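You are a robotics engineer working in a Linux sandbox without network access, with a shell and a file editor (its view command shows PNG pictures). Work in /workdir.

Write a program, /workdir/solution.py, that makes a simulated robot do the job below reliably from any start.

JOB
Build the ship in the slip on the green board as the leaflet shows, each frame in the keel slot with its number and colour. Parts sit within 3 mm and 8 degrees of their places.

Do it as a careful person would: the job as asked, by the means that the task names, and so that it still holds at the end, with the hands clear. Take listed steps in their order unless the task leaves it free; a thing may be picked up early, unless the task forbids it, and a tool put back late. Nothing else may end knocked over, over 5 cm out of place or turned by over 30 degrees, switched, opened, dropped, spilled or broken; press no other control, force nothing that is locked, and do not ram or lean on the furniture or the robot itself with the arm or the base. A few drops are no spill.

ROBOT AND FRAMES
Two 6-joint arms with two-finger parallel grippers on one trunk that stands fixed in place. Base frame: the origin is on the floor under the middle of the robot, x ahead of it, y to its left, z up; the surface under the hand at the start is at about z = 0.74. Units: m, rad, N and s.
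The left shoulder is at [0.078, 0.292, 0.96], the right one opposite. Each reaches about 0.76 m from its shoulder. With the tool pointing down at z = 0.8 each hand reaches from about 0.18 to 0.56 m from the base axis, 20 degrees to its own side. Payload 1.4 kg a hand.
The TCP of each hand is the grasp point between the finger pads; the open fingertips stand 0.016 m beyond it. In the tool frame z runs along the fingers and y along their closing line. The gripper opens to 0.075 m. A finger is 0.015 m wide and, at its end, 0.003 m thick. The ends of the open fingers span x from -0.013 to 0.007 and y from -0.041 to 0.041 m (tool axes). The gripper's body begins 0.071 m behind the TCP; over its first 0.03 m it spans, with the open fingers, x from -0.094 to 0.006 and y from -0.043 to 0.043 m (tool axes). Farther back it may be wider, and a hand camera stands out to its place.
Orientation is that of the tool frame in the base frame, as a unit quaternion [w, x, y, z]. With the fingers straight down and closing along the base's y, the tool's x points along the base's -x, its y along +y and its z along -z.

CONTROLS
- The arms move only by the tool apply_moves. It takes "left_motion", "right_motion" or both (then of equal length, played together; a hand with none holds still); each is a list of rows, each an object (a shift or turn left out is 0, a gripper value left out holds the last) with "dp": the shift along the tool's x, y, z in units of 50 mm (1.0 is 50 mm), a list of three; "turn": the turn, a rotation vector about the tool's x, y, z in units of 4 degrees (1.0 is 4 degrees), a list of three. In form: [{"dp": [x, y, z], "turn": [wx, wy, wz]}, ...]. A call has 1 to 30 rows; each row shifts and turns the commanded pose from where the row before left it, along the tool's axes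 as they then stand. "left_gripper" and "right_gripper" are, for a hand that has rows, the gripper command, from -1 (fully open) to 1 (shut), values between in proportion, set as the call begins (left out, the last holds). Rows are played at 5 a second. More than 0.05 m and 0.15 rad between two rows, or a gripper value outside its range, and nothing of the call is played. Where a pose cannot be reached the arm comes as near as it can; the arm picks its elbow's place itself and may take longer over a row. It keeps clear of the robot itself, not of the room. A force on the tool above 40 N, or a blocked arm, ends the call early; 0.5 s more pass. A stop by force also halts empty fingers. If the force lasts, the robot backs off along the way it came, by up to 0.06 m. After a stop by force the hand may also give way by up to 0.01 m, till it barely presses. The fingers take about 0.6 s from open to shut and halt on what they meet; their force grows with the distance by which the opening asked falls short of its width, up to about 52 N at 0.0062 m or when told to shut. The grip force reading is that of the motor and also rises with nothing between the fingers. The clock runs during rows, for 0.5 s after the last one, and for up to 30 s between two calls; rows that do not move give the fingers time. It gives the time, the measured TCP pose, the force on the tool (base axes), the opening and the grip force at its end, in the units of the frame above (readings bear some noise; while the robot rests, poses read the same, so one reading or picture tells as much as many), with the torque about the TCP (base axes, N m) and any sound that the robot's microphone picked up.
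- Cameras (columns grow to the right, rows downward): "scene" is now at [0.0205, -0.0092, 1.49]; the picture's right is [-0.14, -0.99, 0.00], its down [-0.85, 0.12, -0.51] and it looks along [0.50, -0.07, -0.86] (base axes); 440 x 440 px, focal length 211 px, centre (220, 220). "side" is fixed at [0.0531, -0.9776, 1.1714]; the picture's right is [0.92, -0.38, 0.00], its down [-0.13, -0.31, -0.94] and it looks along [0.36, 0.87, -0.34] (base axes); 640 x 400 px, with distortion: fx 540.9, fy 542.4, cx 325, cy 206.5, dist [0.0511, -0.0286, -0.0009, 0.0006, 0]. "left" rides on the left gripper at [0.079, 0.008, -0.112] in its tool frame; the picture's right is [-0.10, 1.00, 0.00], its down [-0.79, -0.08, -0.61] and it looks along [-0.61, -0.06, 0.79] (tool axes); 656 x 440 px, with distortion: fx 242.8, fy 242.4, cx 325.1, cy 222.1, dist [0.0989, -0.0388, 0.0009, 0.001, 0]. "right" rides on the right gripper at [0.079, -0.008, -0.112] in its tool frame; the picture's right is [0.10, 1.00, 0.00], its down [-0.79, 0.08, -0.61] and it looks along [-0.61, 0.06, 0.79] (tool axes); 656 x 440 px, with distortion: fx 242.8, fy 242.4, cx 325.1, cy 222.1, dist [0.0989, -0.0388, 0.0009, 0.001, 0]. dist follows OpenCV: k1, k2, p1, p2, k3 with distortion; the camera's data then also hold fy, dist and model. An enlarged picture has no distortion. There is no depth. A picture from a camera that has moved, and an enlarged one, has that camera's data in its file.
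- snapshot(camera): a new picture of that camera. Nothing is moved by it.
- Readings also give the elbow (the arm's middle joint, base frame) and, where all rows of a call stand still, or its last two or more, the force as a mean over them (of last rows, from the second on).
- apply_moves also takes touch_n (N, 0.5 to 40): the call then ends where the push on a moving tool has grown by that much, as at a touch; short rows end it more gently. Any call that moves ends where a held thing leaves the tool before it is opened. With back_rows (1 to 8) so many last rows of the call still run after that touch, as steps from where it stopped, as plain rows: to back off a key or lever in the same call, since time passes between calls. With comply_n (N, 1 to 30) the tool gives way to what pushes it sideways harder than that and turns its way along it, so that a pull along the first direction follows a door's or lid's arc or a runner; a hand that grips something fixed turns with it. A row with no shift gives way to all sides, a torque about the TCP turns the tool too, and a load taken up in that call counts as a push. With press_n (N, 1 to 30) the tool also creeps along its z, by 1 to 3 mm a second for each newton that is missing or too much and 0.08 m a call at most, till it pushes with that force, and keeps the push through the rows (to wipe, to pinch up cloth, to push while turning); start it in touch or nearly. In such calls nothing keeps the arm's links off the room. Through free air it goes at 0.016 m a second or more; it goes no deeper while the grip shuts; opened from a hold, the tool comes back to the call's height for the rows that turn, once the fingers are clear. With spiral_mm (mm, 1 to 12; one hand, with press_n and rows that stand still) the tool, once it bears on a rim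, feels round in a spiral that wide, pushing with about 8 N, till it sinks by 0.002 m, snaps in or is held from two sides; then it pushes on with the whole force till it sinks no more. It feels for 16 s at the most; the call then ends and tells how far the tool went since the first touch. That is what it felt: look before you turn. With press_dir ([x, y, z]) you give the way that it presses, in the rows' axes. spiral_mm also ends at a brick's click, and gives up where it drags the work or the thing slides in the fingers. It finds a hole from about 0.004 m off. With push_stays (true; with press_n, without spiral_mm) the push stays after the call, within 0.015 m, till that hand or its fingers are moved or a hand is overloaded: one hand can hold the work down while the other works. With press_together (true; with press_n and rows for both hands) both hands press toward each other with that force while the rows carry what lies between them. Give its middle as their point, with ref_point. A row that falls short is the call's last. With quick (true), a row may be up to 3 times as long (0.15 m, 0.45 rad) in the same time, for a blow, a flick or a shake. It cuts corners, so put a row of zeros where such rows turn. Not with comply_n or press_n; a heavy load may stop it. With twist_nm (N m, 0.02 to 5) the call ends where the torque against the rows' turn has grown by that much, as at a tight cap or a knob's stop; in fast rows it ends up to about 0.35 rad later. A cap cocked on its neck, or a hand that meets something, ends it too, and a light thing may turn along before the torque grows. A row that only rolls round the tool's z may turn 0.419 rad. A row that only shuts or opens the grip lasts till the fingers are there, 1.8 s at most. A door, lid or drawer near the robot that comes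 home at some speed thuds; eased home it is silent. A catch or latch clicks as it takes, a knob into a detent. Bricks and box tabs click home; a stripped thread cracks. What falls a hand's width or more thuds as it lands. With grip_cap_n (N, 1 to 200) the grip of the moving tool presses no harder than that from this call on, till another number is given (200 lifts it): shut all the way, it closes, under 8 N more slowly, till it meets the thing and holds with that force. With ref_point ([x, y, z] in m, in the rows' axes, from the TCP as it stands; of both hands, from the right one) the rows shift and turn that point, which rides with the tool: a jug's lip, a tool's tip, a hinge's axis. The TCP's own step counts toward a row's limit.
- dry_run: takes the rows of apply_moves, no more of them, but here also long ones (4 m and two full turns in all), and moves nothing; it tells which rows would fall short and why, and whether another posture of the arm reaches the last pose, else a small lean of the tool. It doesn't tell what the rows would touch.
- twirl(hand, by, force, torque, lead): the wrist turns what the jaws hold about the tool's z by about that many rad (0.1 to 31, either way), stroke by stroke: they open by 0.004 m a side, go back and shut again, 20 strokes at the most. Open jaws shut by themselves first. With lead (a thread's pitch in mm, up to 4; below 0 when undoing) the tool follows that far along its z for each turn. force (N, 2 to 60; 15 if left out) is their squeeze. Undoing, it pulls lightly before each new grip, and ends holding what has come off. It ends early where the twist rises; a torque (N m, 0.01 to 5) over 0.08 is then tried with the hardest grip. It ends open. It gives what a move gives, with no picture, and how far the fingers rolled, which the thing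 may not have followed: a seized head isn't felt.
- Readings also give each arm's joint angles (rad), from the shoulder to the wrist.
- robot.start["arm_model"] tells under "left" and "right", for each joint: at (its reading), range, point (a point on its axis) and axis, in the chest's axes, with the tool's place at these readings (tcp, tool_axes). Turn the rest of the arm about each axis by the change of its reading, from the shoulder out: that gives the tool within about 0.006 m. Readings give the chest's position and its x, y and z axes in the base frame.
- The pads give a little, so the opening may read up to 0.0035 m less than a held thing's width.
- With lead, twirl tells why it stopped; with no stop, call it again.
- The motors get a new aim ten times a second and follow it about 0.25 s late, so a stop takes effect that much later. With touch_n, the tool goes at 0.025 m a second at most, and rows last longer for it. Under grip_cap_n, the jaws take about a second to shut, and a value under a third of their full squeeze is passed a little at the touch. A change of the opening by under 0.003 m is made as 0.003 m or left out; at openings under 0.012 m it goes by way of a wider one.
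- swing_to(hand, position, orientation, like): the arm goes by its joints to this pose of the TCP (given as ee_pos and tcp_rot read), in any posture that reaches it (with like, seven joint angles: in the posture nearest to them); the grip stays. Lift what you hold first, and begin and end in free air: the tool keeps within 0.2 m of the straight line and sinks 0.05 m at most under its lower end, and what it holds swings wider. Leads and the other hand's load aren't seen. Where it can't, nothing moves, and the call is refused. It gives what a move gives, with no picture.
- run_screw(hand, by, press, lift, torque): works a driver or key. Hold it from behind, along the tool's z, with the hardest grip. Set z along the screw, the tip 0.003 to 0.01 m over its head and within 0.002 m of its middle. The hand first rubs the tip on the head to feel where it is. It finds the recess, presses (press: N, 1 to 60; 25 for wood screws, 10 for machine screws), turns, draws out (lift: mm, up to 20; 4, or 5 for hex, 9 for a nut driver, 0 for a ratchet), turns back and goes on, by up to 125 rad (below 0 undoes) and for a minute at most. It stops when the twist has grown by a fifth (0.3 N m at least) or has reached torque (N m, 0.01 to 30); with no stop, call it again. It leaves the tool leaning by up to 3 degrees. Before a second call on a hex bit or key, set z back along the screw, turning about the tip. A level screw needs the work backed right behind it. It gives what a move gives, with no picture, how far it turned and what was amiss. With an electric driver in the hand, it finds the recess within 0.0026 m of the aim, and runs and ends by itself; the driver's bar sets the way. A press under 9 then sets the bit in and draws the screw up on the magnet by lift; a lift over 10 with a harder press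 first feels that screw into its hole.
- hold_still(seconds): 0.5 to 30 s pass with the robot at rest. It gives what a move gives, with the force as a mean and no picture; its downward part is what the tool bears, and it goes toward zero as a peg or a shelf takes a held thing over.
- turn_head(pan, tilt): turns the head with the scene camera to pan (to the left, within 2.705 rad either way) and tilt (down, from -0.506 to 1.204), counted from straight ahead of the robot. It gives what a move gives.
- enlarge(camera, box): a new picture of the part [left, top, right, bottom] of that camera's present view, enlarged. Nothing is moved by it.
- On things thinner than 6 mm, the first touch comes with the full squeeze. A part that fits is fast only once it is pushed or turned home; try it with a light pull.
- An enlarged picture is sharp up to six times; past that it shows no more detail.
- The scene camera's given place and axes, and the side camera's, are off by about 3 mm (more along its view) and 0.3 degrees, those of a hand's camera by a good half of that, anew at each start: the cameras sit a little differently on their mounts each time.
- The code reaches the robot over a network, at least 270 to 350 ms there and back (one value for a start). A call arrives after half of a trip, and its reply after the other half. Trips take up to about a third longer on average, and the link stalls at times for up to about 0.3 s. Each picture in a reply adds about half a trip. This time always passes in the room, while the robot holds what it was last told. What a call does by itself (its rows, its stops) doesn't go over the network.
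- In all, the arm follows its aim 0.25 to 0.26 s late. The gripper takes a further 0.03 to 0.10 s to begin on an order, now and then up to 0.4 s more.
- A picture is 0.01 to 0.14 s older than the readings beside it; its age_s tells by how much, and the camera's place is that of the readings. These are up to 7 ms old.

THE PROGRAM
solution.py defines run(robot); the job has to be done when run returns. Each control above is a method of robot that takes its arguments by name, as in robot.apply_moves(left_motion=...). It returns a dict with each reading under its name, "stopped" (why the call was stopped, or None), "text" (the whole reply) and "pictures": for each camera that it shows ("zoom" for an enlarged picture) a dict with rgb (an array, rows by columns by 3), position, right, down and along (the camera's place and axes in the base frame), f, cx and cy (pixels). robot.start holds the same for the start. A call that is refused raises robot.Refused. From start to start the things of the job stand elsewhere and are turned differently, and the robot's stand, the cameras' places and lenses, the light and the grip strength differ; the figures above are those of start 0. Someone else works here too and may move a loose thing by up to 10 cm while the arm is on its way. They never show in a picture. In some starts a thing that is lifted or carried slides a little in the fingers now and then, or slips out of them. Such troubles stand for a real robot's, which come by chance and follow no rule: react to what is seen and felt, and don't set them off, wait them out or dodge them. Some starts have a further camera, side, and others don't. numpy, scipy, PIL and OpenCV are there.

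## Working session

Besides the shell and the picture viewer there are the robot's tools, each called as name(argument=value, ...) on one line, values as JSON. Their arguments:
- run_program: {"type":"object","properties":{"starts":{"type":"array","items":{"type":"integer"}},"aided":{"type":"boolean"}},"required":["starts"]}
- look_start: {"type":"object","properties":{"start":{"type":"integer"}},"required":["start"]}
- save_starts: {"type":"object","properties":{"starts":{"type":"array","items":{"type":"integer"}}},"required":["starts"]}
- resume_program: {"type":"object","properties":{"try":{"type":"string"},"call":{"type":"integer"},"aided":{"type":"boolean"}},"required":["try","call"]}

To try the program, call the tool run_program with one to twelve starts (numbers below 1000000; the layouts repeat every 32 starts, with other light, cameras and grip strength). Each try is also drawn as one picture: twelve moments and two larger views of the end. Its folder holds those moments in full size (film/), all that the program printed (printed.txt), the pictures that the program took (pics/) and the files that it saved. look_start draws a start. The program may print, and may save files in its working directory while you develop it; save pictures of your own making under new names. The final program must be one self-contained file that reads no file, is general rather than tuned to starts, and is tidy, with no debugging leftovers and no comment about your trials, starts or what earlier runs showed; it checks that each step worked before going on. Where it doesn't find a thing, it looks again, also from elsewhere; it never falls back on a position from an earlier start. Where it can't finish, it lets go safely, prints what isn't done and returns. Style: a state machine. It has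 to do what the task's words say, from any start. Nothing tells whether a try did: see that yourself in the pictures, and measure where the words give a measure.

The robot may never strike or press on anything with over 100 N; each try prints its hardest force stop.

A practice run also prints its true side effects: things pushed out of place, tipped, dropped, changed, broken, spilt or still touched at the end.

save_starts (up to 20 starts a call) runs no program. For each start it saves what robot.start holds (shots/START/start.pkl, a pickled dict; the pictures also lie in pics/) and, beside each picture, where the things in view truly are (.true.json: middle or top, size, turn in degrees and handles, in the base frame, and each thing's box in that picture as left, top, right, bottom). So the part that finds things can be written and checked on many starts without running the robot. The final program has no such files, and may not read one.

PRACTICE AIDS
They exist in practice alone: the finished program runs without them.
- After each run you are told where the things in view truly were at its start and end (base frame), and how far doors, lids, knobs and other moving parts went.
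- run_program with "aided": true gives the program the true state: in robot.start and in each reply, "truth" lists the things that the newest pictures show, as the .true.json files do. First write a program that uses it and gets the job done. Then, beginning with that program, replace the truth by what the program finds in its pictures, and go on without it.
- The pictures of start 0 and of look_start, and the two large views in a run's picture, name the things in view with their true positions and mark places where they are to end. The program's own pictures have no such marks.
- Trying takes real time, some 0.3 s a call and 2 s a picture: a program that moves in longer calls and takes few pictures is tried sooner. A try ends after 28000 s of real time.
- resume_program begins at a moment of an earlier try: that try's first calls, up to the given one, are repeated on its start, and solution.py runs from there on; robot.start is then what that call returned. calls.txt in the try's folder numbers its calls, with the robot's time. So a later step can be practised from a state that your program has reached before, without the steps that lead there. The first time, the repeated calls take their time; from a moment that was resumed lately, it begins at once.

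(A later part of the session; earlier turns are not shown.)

View /workdir/v/a.png

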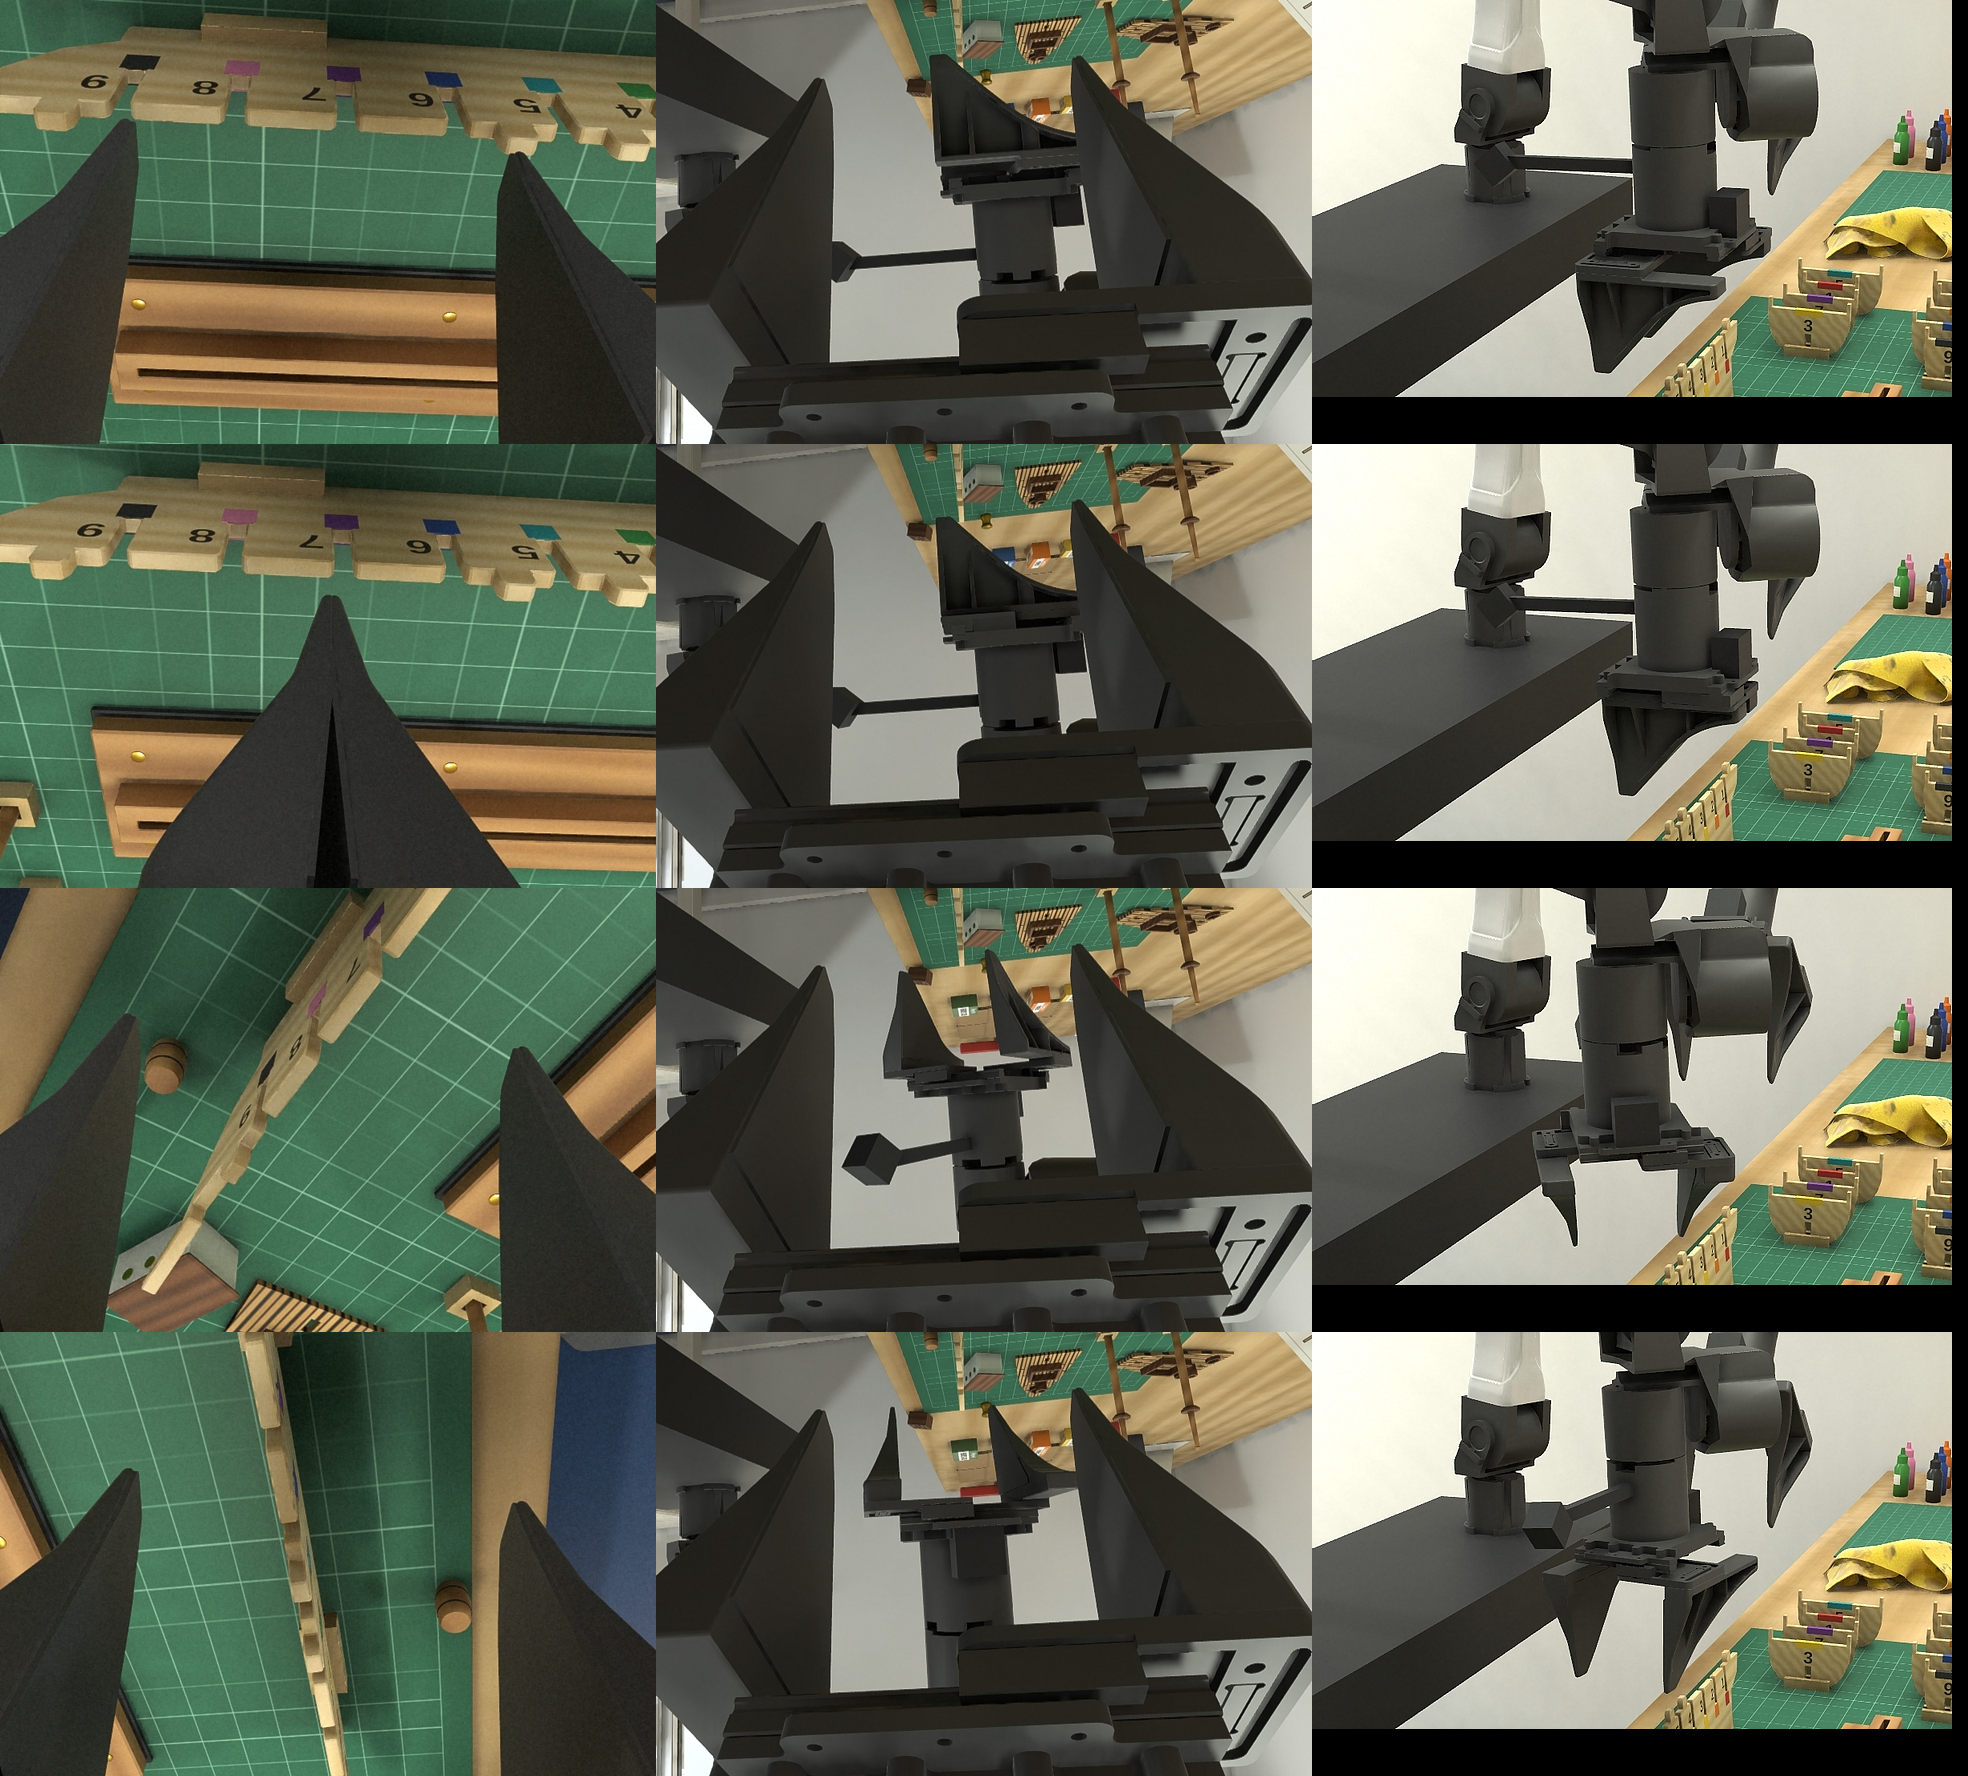

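```bash
cd /workdir; ls -la . src runs; wc -l src/*
```

```text
.:
total 172
drwxr-xr-x  9 agent agent  4096 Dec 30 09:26 .
drwxr-xr-x 22 root  root   4096 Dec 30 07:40 ..
-rw-r--r--  1 agent agent  2206 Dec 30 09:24 D.pkl
drwxr-xr-x  2 agent agent  4096 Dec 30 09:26 __pycache__
-rw-r--r--  1 agent agent  2907 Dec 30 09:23 ba.py
-rwxr-xr-x  1 agent agent   155 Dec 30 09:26 build.sh
-rw-r--r--  1 agent agent  1176 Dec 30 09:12 cam.py
-rw-r--r--  1 agent agent  1224 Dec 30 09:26 dev.py
-rw-r--r--  1 agent agent  1999 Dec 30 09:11 kin.py
-rw-r--r--  1 agent agent  4109 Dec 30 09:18 loc006.pkl
-rw-r--r--  1 agent agent  6795 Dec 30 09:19 loc006b.pkl
-rw-r--r--  1 agent agent  4109 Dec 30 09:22 loc006c.pkl
-rw-r--r--  1 agent agent  4109 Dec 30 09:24 loc006d.pkl
-rw-r--r--  1 agent agent  3637 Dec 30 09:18 m1.py
-rw-r--r--  1 agent agent  2172 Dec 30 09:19 m2.py
-rw-r--r--  1 agent agent  1659 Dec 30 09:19 m3.py
-rw-r--r--  1 agent agent   767 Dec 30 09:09 mont.py
drwxr-xr-x  2 agent agent  4096 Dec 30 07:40 pics
-rw-r--r--  1 agent agent  2746 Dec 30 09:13 plan1.py
drwxr-xr-x  8 agent agent  4096 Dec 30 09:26 runs
drwxr-xr-x 18 agent agent  4096 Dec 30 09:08 shots
-rw-r--r--  1 agent agent 37327 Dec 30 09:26 solution.py
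drwxr-xr-x  2 agent agent  4096 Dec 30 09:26 src
drwxr-xr-x  3 agent agent  4096 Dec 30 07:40 start0
-rw-r--r--  1 agent agent  1966 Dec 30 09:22 t1.py
-rw-r--r--  1 agent agent  2100 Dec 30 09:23 t2.py
-rw-r--r--  1 agent agent  1191 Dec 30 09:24 t3.py
drwxr-xr-x  2 agent agent  4096 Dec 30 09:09 v
-rw-r--r--  1 agent agent  2997 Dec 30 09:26 x1.py

runs:
total 32
drwxr-xr-x 8 agent agent 4096 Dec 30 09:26 .
drwxr-xr-x 9 agent agent 4096 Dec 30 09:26 ..
drwxr-xr-x 3 agent agent 4096 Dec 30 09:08 002_start1
drwxr-xr-x 4 agent agent 4096 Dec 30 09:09 003_start1
drwxr-xr-x 4 agent agent 4096 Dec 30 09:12 004_start1
drwxr-xr-x 4 agent agent 4096 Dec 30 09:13 005_start7
drwxr-xr-x 4 agent agent 4096 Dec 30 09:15 006_start7
drwxr-xr-x 4 agent agent 4096 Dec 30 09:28 007_start1

src:
total 52
drwxr-xr-x 2 agent agent  4096 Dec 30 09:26 .
drwxr-xr-x 9 agent agent  4096 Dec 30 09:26 ..
-rw-r--r-- 1 agent agent  1981 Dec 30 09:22 10_base.py
-rw-r--r-- 1 agent agent  5026 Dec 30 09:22 20_shape.py
-rw-r--r-- 1 agent agent  7053 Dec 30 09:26 30_kit.py
-rw-r--r-- 1 agent agent 15428 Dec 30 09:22 40_vision.py
-rw-r--r-- 1 agent agent  4842 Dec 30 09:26 50_arm.py
   89 src/10_base.py
  109 src/20_shape.py
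  126 src/30_kit.py
  284 src/40_vision.py
  100 src/50_arm.py
  708 total
```

```bash
cd /workdir; cat src/10_base.py src/20_shape.py src/30_kit.py
```

```text
import itertools

import cv2
import numpy as np
from scipy.spatial.transform import Rotation

MM = 0.001
DEG = np.pi / 180
HANDS = ("left", "right")
RNG = np.random.default_rng(0)


# ----------------------------------------------------------------------------- geometry

def skew(v):
    return np.array([[0, -v[2], v[1]], [v[2], 0, -v[0]], [-v[1], v[0], 0]])


def rot(vector):
    angle = np.linalg.norm(vector)
    if angle < 1e-12:
        return np.eye(3)
    k = skew(np.asarray(vector) / angle)
    return np.eye(3) + np.sin(angle) * k + (1 - np.cos(angle)) * k @ k


def rot_vector(matrix):
    return Rotation.from_matrix(matrix).as_rotvec()


def pose(place=(0, 0, 0), turn=None):
    out = np.eye(4)
    out[:3, 3] = place
    if turn is not None:
        out[:3, :3] = turn
    return out


def flat_pose(x, y, z, yaw=0.0):
    return pose((x, y, z), rot((0, 0, yaw)))


def inv(T):
    return pose(-T[:3, :3].T @ T[:3, 3], T[:3, :3].T)


def apply(T, points):
    return np.asarray(points) @ T[:3, :3].T + T[:3, 3]


def shifted(T, shift):
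    return pose(shift) @ T


def twist_pose(twist):
    return pose(twist[:3], rot(twist[3:]))


def pose_twist(T):
    return np.r_[T[:3, 3], rot_vector(T[:3, :3])]


def pose_gap(A, B):
    """Distance and angle between two poses."""
    return np.linalg.norm(A[:3, 3] - B[:3, 3]), np.linalg.norm(rot_vector(A[:3, :3].T @ B[:3, :3]))


def blend(A, B, share):
    turn = rot_vector(A[:3, :3].T @ B[:3, :3])
    return pose(A[:3, 3] + share * (B[:3, 3] - A[:3, 3]), A[:3, :3] @ rot(share * turn))


def square_up(matrix):
    u, _, vt = np.linalg.svd(matrix)
    return u @ vt


def unit(v):
    return v / (np.linalg.norm(v, axis=-1, keepdims=True) + 1e-12)


def yaw_of(T):
    return np.arctan2(T[1, 0], T[0, 0])


def tool_turn(yaw, lean):
    """Tool axes for fingers that point down, lean forward by `lean`, and are then turned by `yaw`."""
    return rot((0, 0, yaw)) @ rot((0, -lean, 0)) @ np.diag([-1.0, 1.0, -1.0])


# ----------------------------------------------------------------------------- shapes

class Shape:
    """A coloured polygon model, given in mm, with the edges that a picture can show."""

    def __init__(self):
        self.loops, self.normals, self.colours = [], [], []
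        self.edge_rows = []
        self.lines = np.zeros((0, 2, 3))

    def face(self, loops, normal, colour):
        self.loops.append([np.asarray(loop, float) * MM for loop in loops])
        self.normals.append(unit(np.asarray(normal, float)))
        self.colours.append(colour)

    def edge(self, a, b, normal_a, normal_b, painted=False):
        """A blunt edge between faces of one colour shows only where it is the outline."""
        blunt = not painted and np.dot(unit(normal_a), unit(normal_b)) > 0.85
        self.edge_rows.append(np.r_[a * MM, b * MM, normal_a, normal_b, blunt])

    def prism(self, outline, axis, low, high, colour, holes=()):
        """An outline with holes, in the other two axes, drawn out along `axis`."""
        across = [k for k in range(3) if k != axis]
        along = np.eye(3)[axis]
        rings = []
        for index, ring in enumerate([outline, *holes]):
            ring = np.asarray(ring, float)
            nxt = np.roll(ring, -1, 0)
            if (np.sum(ring[:, 0] * nxt[:, 1] - ring[:, 1] * nxt[:, 0]) > 0) != (index == 0):
                ring = ring[::-1]
            step = unit(np.roll(ring, -1, 0) - ring)
            points, normals = np.zeros((2, len(ring), 3))
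            points[:, across] = ring
            normals[:, across] = np.c_[step[:, 1], -step[:, 0]]
            rings.append(points)
            for k, normal in enumerate(normals):
                a, b = points[k], points[(k + 1) % len(ring)]
                quad = [a + low * along, b + low * along, b + high * along, a + high * along]
                self.face([quad], normal, colour)
                self.edge(quad[0], quad[1], normal, -along)
                self.edge(quad[3], quad[2], normal, along)
                self.edge(quad[0], quad[3], normal, normals[k - 1])
        self.face([ring + low * along for ring in rings], -along, colour)
        self.face([ring + high * along for ring in rings], along, colour)
        return self

    def box(self, xs, ys, zs, colour):
        return self.prism(list(zip(np.take(xs, [0, 1, 1, 0]), np.take(ys, [0, 0, 1, 1]))), 2, *zs, colour)

    def lathe(self, profile, colours, centre=(0, 0), sides=24):
        """An upright round body; the (radius, height) profile runs outward, up, and inward."""
        profile = np.asarray(profile, float)
        if not isinstance(colours, list):
            colours = [colours] * (len(profile) - 1)
        angles = np.arange(sides + 1) * 2 * np.pi / sides
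        middles = angles[:-1] + np.pi / sides
        rings = [np.c_[centre[0] + r * np.cos(angles), centre[1] + r * np.sin(angles), np.full(sides + 1, z)]
                 for r, z in profile]
        normals = [np.c_[dz * np.cos(middles), dz * np.sin(middles), np.full(sides, -dr)]
                   for dr, dz in unit(np.diff(profile, axis=0))]
        for j, colour in enumerate(colours):
            low, high, normal = rings[j], rings[j + 1], normals[j]
            level = profile[j, 1] == profile[j + 1, 1]
            if level:
                self.face([rings[i][:-1] for i in (j, j + 1) if profile[i, 0] > 0], normal[0], colour)
            for k in range(sides):
                if not level:
                    self.face([[low[k], low[k + 1], high[k + 1], high[k]]], normal[k], colour)
                    self.edge(low[k], high[k], normal[k], normal[k - 1])
                if profile[j, 0] > 0:
                    self.edge(low[k], low[k + 1], normal[k], normals[j - 1][k], colour != colours[j - 1])
        return self

    def done(self):
        self.points = np.vstack([loop for face in self.loops for loop in face])
        sizes = [[len(loop) for loop in face] for face in self.loops]
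        self.first = np.cumsum([0] + [sum(size) for size in sizes])
        self.cuts = [np.cumsum(size)[:-1] for size in sizes]
        self.normals = np.array(self.normals)
        self.colours = np.array(self.colours, float)
        self.edges = np.array(self.edge_rows)
        self.low, self.high = self.points.min(0), self.points.max(0)
        return self


class Node:
    """A pose in the base frame, or one that rides on a parent node."""

    def __init__(self, local, parent=None):
        self.local, self.parent = local, parent

    @property
    def pose(self):
        return self.local if self.parent is None else self.parent.pose @ self.local

    def hang_on(self, parent):
        self.local = self.pose if parent is None else inv(parent.pose) @ self.pose
        self.parent = parent

    def rides_on(self, node):
        return self is node or (self.parent is not None and self.parent.rides_on(node))


class Body(Node):
    def __init__(self, shape, local, parent=None):
        super().__init__(local, parent)
        self.shape = shape


# ----------------------------------------------------------------------------- the kit
# Sizes are in mm. Every part has the axes that it has in the finished ship: x across it,
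# y towards the stern, z up. The board's origin lies on its top, under the middle of the slip.

GREEN, BENCH, RUBBER = (68, 122, 92), (200, 165, 112), (58, 58, 60)
PLY, BLOCK, BEECH = (214, 186, 140), (190, 160, 115), (196, 146, 98)
PLANK, WALNUT, SPAR = (168, 130, 86), (122, 88, 68), (165, 115, 72)
ROOF, WHITE, BRASS, HOOP = (135, 100, 78), (215, 215, 210), (190, 160, 60), (45, 40, 35)
BANDS = {1: (185, 50, 50), 2: (235, 125, 45), 3: (240, 205, 65), 4: (70, 160, 75), 5: (55, 150, 160),
         6: (55, 85, 175), 7: (125, 68, 160), 8: (232, 140, 185), 9: (55, 55, 58)}
FRAME_WIDTH = {1: 58, 2: 71, 3: 80, 4: 86, 5: 90, 6: 83, 7: 75, 8: 64, 9: 46}
BOARD_X, BOARD_Y, BOARD_THICK = (-205, 125), (-430, 430), 5
RACKS = [(-100, 262 + 46 * k) for k in range(4)] + [(40, 216 + 46 * k) for k in range(5)]
KEEL_STAND = (-140, 5)
MAST_STANDS = [(15, -192), (85, -192)]
D = dict(px=42.0, py=150.0, pz=5.0, bx=40.0, by=148.0, bz=13.0, rx=11.4, ry=139.0, rz=27.5, gx=2.75, gy=130.5, floor=13.0, kt=2.5, slot=2.7, kz=61.0, ks=38.0, tabw=4.75, tabz=69.98, ft=2.5, fz=46.0, fslot=2.8, fsz=22.5, band=13.0, bandz=40.2, ear=3.5, rackl=22.0, rackh=10.0, racki=3.0, racko=8.0, ksl=19.0, ksh=12.0, ksy=81.0, dz=4.0, hl=5.22, hw=2.73, cz=13.0, ci=15.35, co=18.45, fc=30.0, ac=7.0, cl=8.0, sz=19.88, so=7.46, si=4.22, fs=-6.0, as_=-39.0, ringz=9.0, fr=-35.0, fro=10.8, fri=8.8, arx=25.0, ary=-54.0, aro=9.0, ari=7.0, msx=15.0, msx2=85.0, msy=-192.0, mso=9.52, msi=4.51, msh=10.0, mr=4.01, mz=95.3, mdr=8.86, mdz=98.18, mdz2=101.0, mtr=2.95, mtr2=1.91, mh=137.89, hx=14.59, hy=22.48, hz=24.81, hrx=17.2, hry=25.17, hrz=27.7, gw=14.99, gz=20.9, cr=5.66, cb=6.89, ch=20.1, pr=8.47, pw=6.72, ph=21.76, pz1=5.36, pz2=15.23, pz3=19.79)


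def rectangle(half_x, half_y, y=0):
    return [(-half_x, y - half_y), (half_x, y - half_y), (half_x, y + half_y), (-half_x, y + half_y)]


def mirrored(half):
    return half + [(-a, b) for a, b in half[::-1]]


def slot_y(number):
    return 150 - 30 * number


def board_shape():
    shape = Shape().box(BOARD_X, BOARD_Y, (-BOARD_THICK, 0), GREEN)
    dot = 860 / 1024                                    # the grid is printed on a raster this fine
    ys = (np.floor((np.arange(-400, 401, 20) + 430) / dot) + 0.5) * dot - 430
    shape.lines = MM * np.array([[(x, -400, 0), (x, 400, 0)] for x in range(-190, 111, 20)] +
                                [[(-190, y, 0), (110, y, 0)] for y in ys])
    return shape.done()


def bench_shape():
    return Shape().box((-235, 500), (-1000, 1000), (-40, -BOARD_THICK), BENCH).done()


def slip_shape():
    shape = Shape().prism(rectangle(D['px'], D['py']), 2, 0, D['pz'], RUBBER)
    shape.prism(rectangle(D['bx'], D['by']), 2, D['pz'], D['bz'], BEECH)
    return shape.prism(rectangle(D['rx'], D['ry']), 2, D['bz'], D['rz'], BEECH, [rectangle(D['gx'], D['gy'])]).done()


def stands_shape():
    shape = Shape()
    for side in (-1, 1):
        for x, y in RACKS:
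            shape.box((x - D['rackl'], x + D['rackl']), (y + D['racki'] * side, y + D['racko'] * side), (0, D['rackh']), BLOCK)
        for y in (KEEL_STAND[1] - D['ksy'], KEEL_STAND[1] + D['ksy']):
            shape.box((KEEL_STAND[0] + D['racki'] * side, KEEL_STAND[0] + D['racko'] * side), (y - D['ksl'], y + D['ksl']), (0, D['ksh']), BLOCK)
    for centre in [(D['msx'], D['msy']), (D['msx2'], D['msy'])]:
        shape.prism(np.add(rectangle(D['mso'], D['mso']), centre), 2, 0, D['msh'], PLY, [np.add(rectangle(D['msi'], D['msi']), centre)])
    return shape.done()


def keel_shape():
    top, slot = D['kz'], D['slot']
    marks = [(slot_y(n), [(slot + 1, top), (slot, top - 2), (slot, D['ks'])]) for n in range(1, 10)]
    marks += [(y, [(D['tabw'], top), (D['tabw'], D['tabz'] - 2), (D['tabw'] - 1, D['tabz'])]) for y in (135, 15, -15, -135)]
    outline = [(-130, 0), (130, 0), (130, 13), (134, 37), (154, 46), (160, top)]
    for y, half in sorted(marks, reverse=True):
        outline += [(y + a, z) for a, z in mirrored(half)]
    outline += [(-160, top), (-153, 46), (-143, 26), (-130, 15)]
    shape = Shape().prism(outline, 0, -D['kt'], D['kt'], PLY)
    shape.prism([(-159, 64), (-191, 72), (-191, 76), (-159, 68)], 0, -2, 2, PLY)
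    for n, colour in BANDS.items():
        shape.box((-D['kt'] - 0.1, D['kt'] + 0.1), (slot_y(n) - 5, slot_y(n) + 5), (27, 38), colour)
    return shape.done()


def frame_shape(number):
    w = FRAME_WIDTH[number] / 2
    half = [(D['fslot'], D['fsz']), (D['fslot'], 2), (D['fslot'] + 1, 0), (0.45 * w, 0), (0.72 * w, 6), (0.9 * w, 17), (0.98 * w, 30), (w, D['fz']),
            (w, 56), (w - D['ear'] + 0.7, 56), (w - D['ear'], 54), (w - D['ear'], D['fz'])]
    shape = Shape().prism(mirrored(half), 1, -D['ft'], D['ft'], PLY)
    return shape.box((-D['band'], D['band']), (-D['ft'] - 0.1, D['ft'] + 0.1), (D['bandz'], D['fz'] + 0.2), BANDS[number]).done()


def deck_shape(side, holes, hatch_y, hatch_half, socket_y, rings):
    shape = Shape().prism(mirrored(side), 2, 0, D['dz'], PLANK, [rectangle(D['hw'], D['hl'], y) for y in holes])
    shape.prism(rectangle(D['co'], hatch_half + D['co'], hatch_y), 2, D['dz'], D['cz'], WALNUT, [rectangle(D['ci'], hatch_half + D['ci'], hatch_y)])
    for centre, inner, outer, top in [((0, socket_y), D['si'], D['so'], D['sz'])] + rings:
        shape.lathe([(outer, D['dz']), (outer, top), (inner, top), (inner, D['dz'])], WALNUT, centre)
    return shape.done()


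def fore_deck_shape():
    side = [(39, 75), (35.5, 45), (31.5, 15), (26, -15), (17, -45), (5.5, -75)]
    return deck_shape(side, (60, -60), D['fc'], 0, D['fs'], [((0, D['fr']), D['fri'], D['fro'], D['ringz'])])


def aft_deck_shape():
    side = [(17, 78), (23, 41), (29.5, 11), (34, -19), (37, -49), (39, -78)]
    return deck_shape(side, (56, -64), D['ac'], D['cl'], D['as_'], [((x, D['ary']), D['ari'], D['aro'], D['ringz']) for x in (-D['arx'], D['arx'])])


def house_shape():
    return Shape().prism(rectangle(D['hx'], D['hy']), 2, 0, D['hz'], WHITE).prism(rectangle(D['hrx'], D['hry']), 2, D['hz'], D['hrz'], ROOF).done()


def grating_shape():
    return Shape().prism(rectangle(D['gw'], D['gw']), 2, 0, D['gz'], WALNUT).done()


def cask_shape():
    r, b, h = D['cr'], D['cb'], D['ch']
    profile = [(0, 0), (r, 0), (b - 0.2, 5), (b, 6.5), (b, h - 6.5), (b - 0.2, h - 5), (r, h), (0, h)]
    return Shape().lathe(profile, [SPAR, SPAR, HOOP, SPAR, HOOP, SPAR, BEECH]).done()


def capstan_shape():
    r, w = D['pr'], D['pw']
    return Shape().lathe([(0, 0), (r, 0), (r, D['pz1']), (w, D['pz1'] + 3), (w, D['pz2']), (r, D['pz3']), (r, D['ph'] - 2), (r / 2, D['ph']), (0, D['ph'])], BRASS).done()


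def mast_shape():
    profile = [(0, 0), (D['mr'], 0), (D['mr'] - 0.3, D['mz']), (D['mdr'], D['mdz']), (D['mdr'], D['mdz2']), (D['mtr'], D['mdz2']), (D['mtr2'], D['mh']), (0, D['mh'])]
    return Shape().lathe(profile, [SPAR, SPAR, WALNUT, WALNUT, WALNUT, SPAR, SPAR]).done()
```

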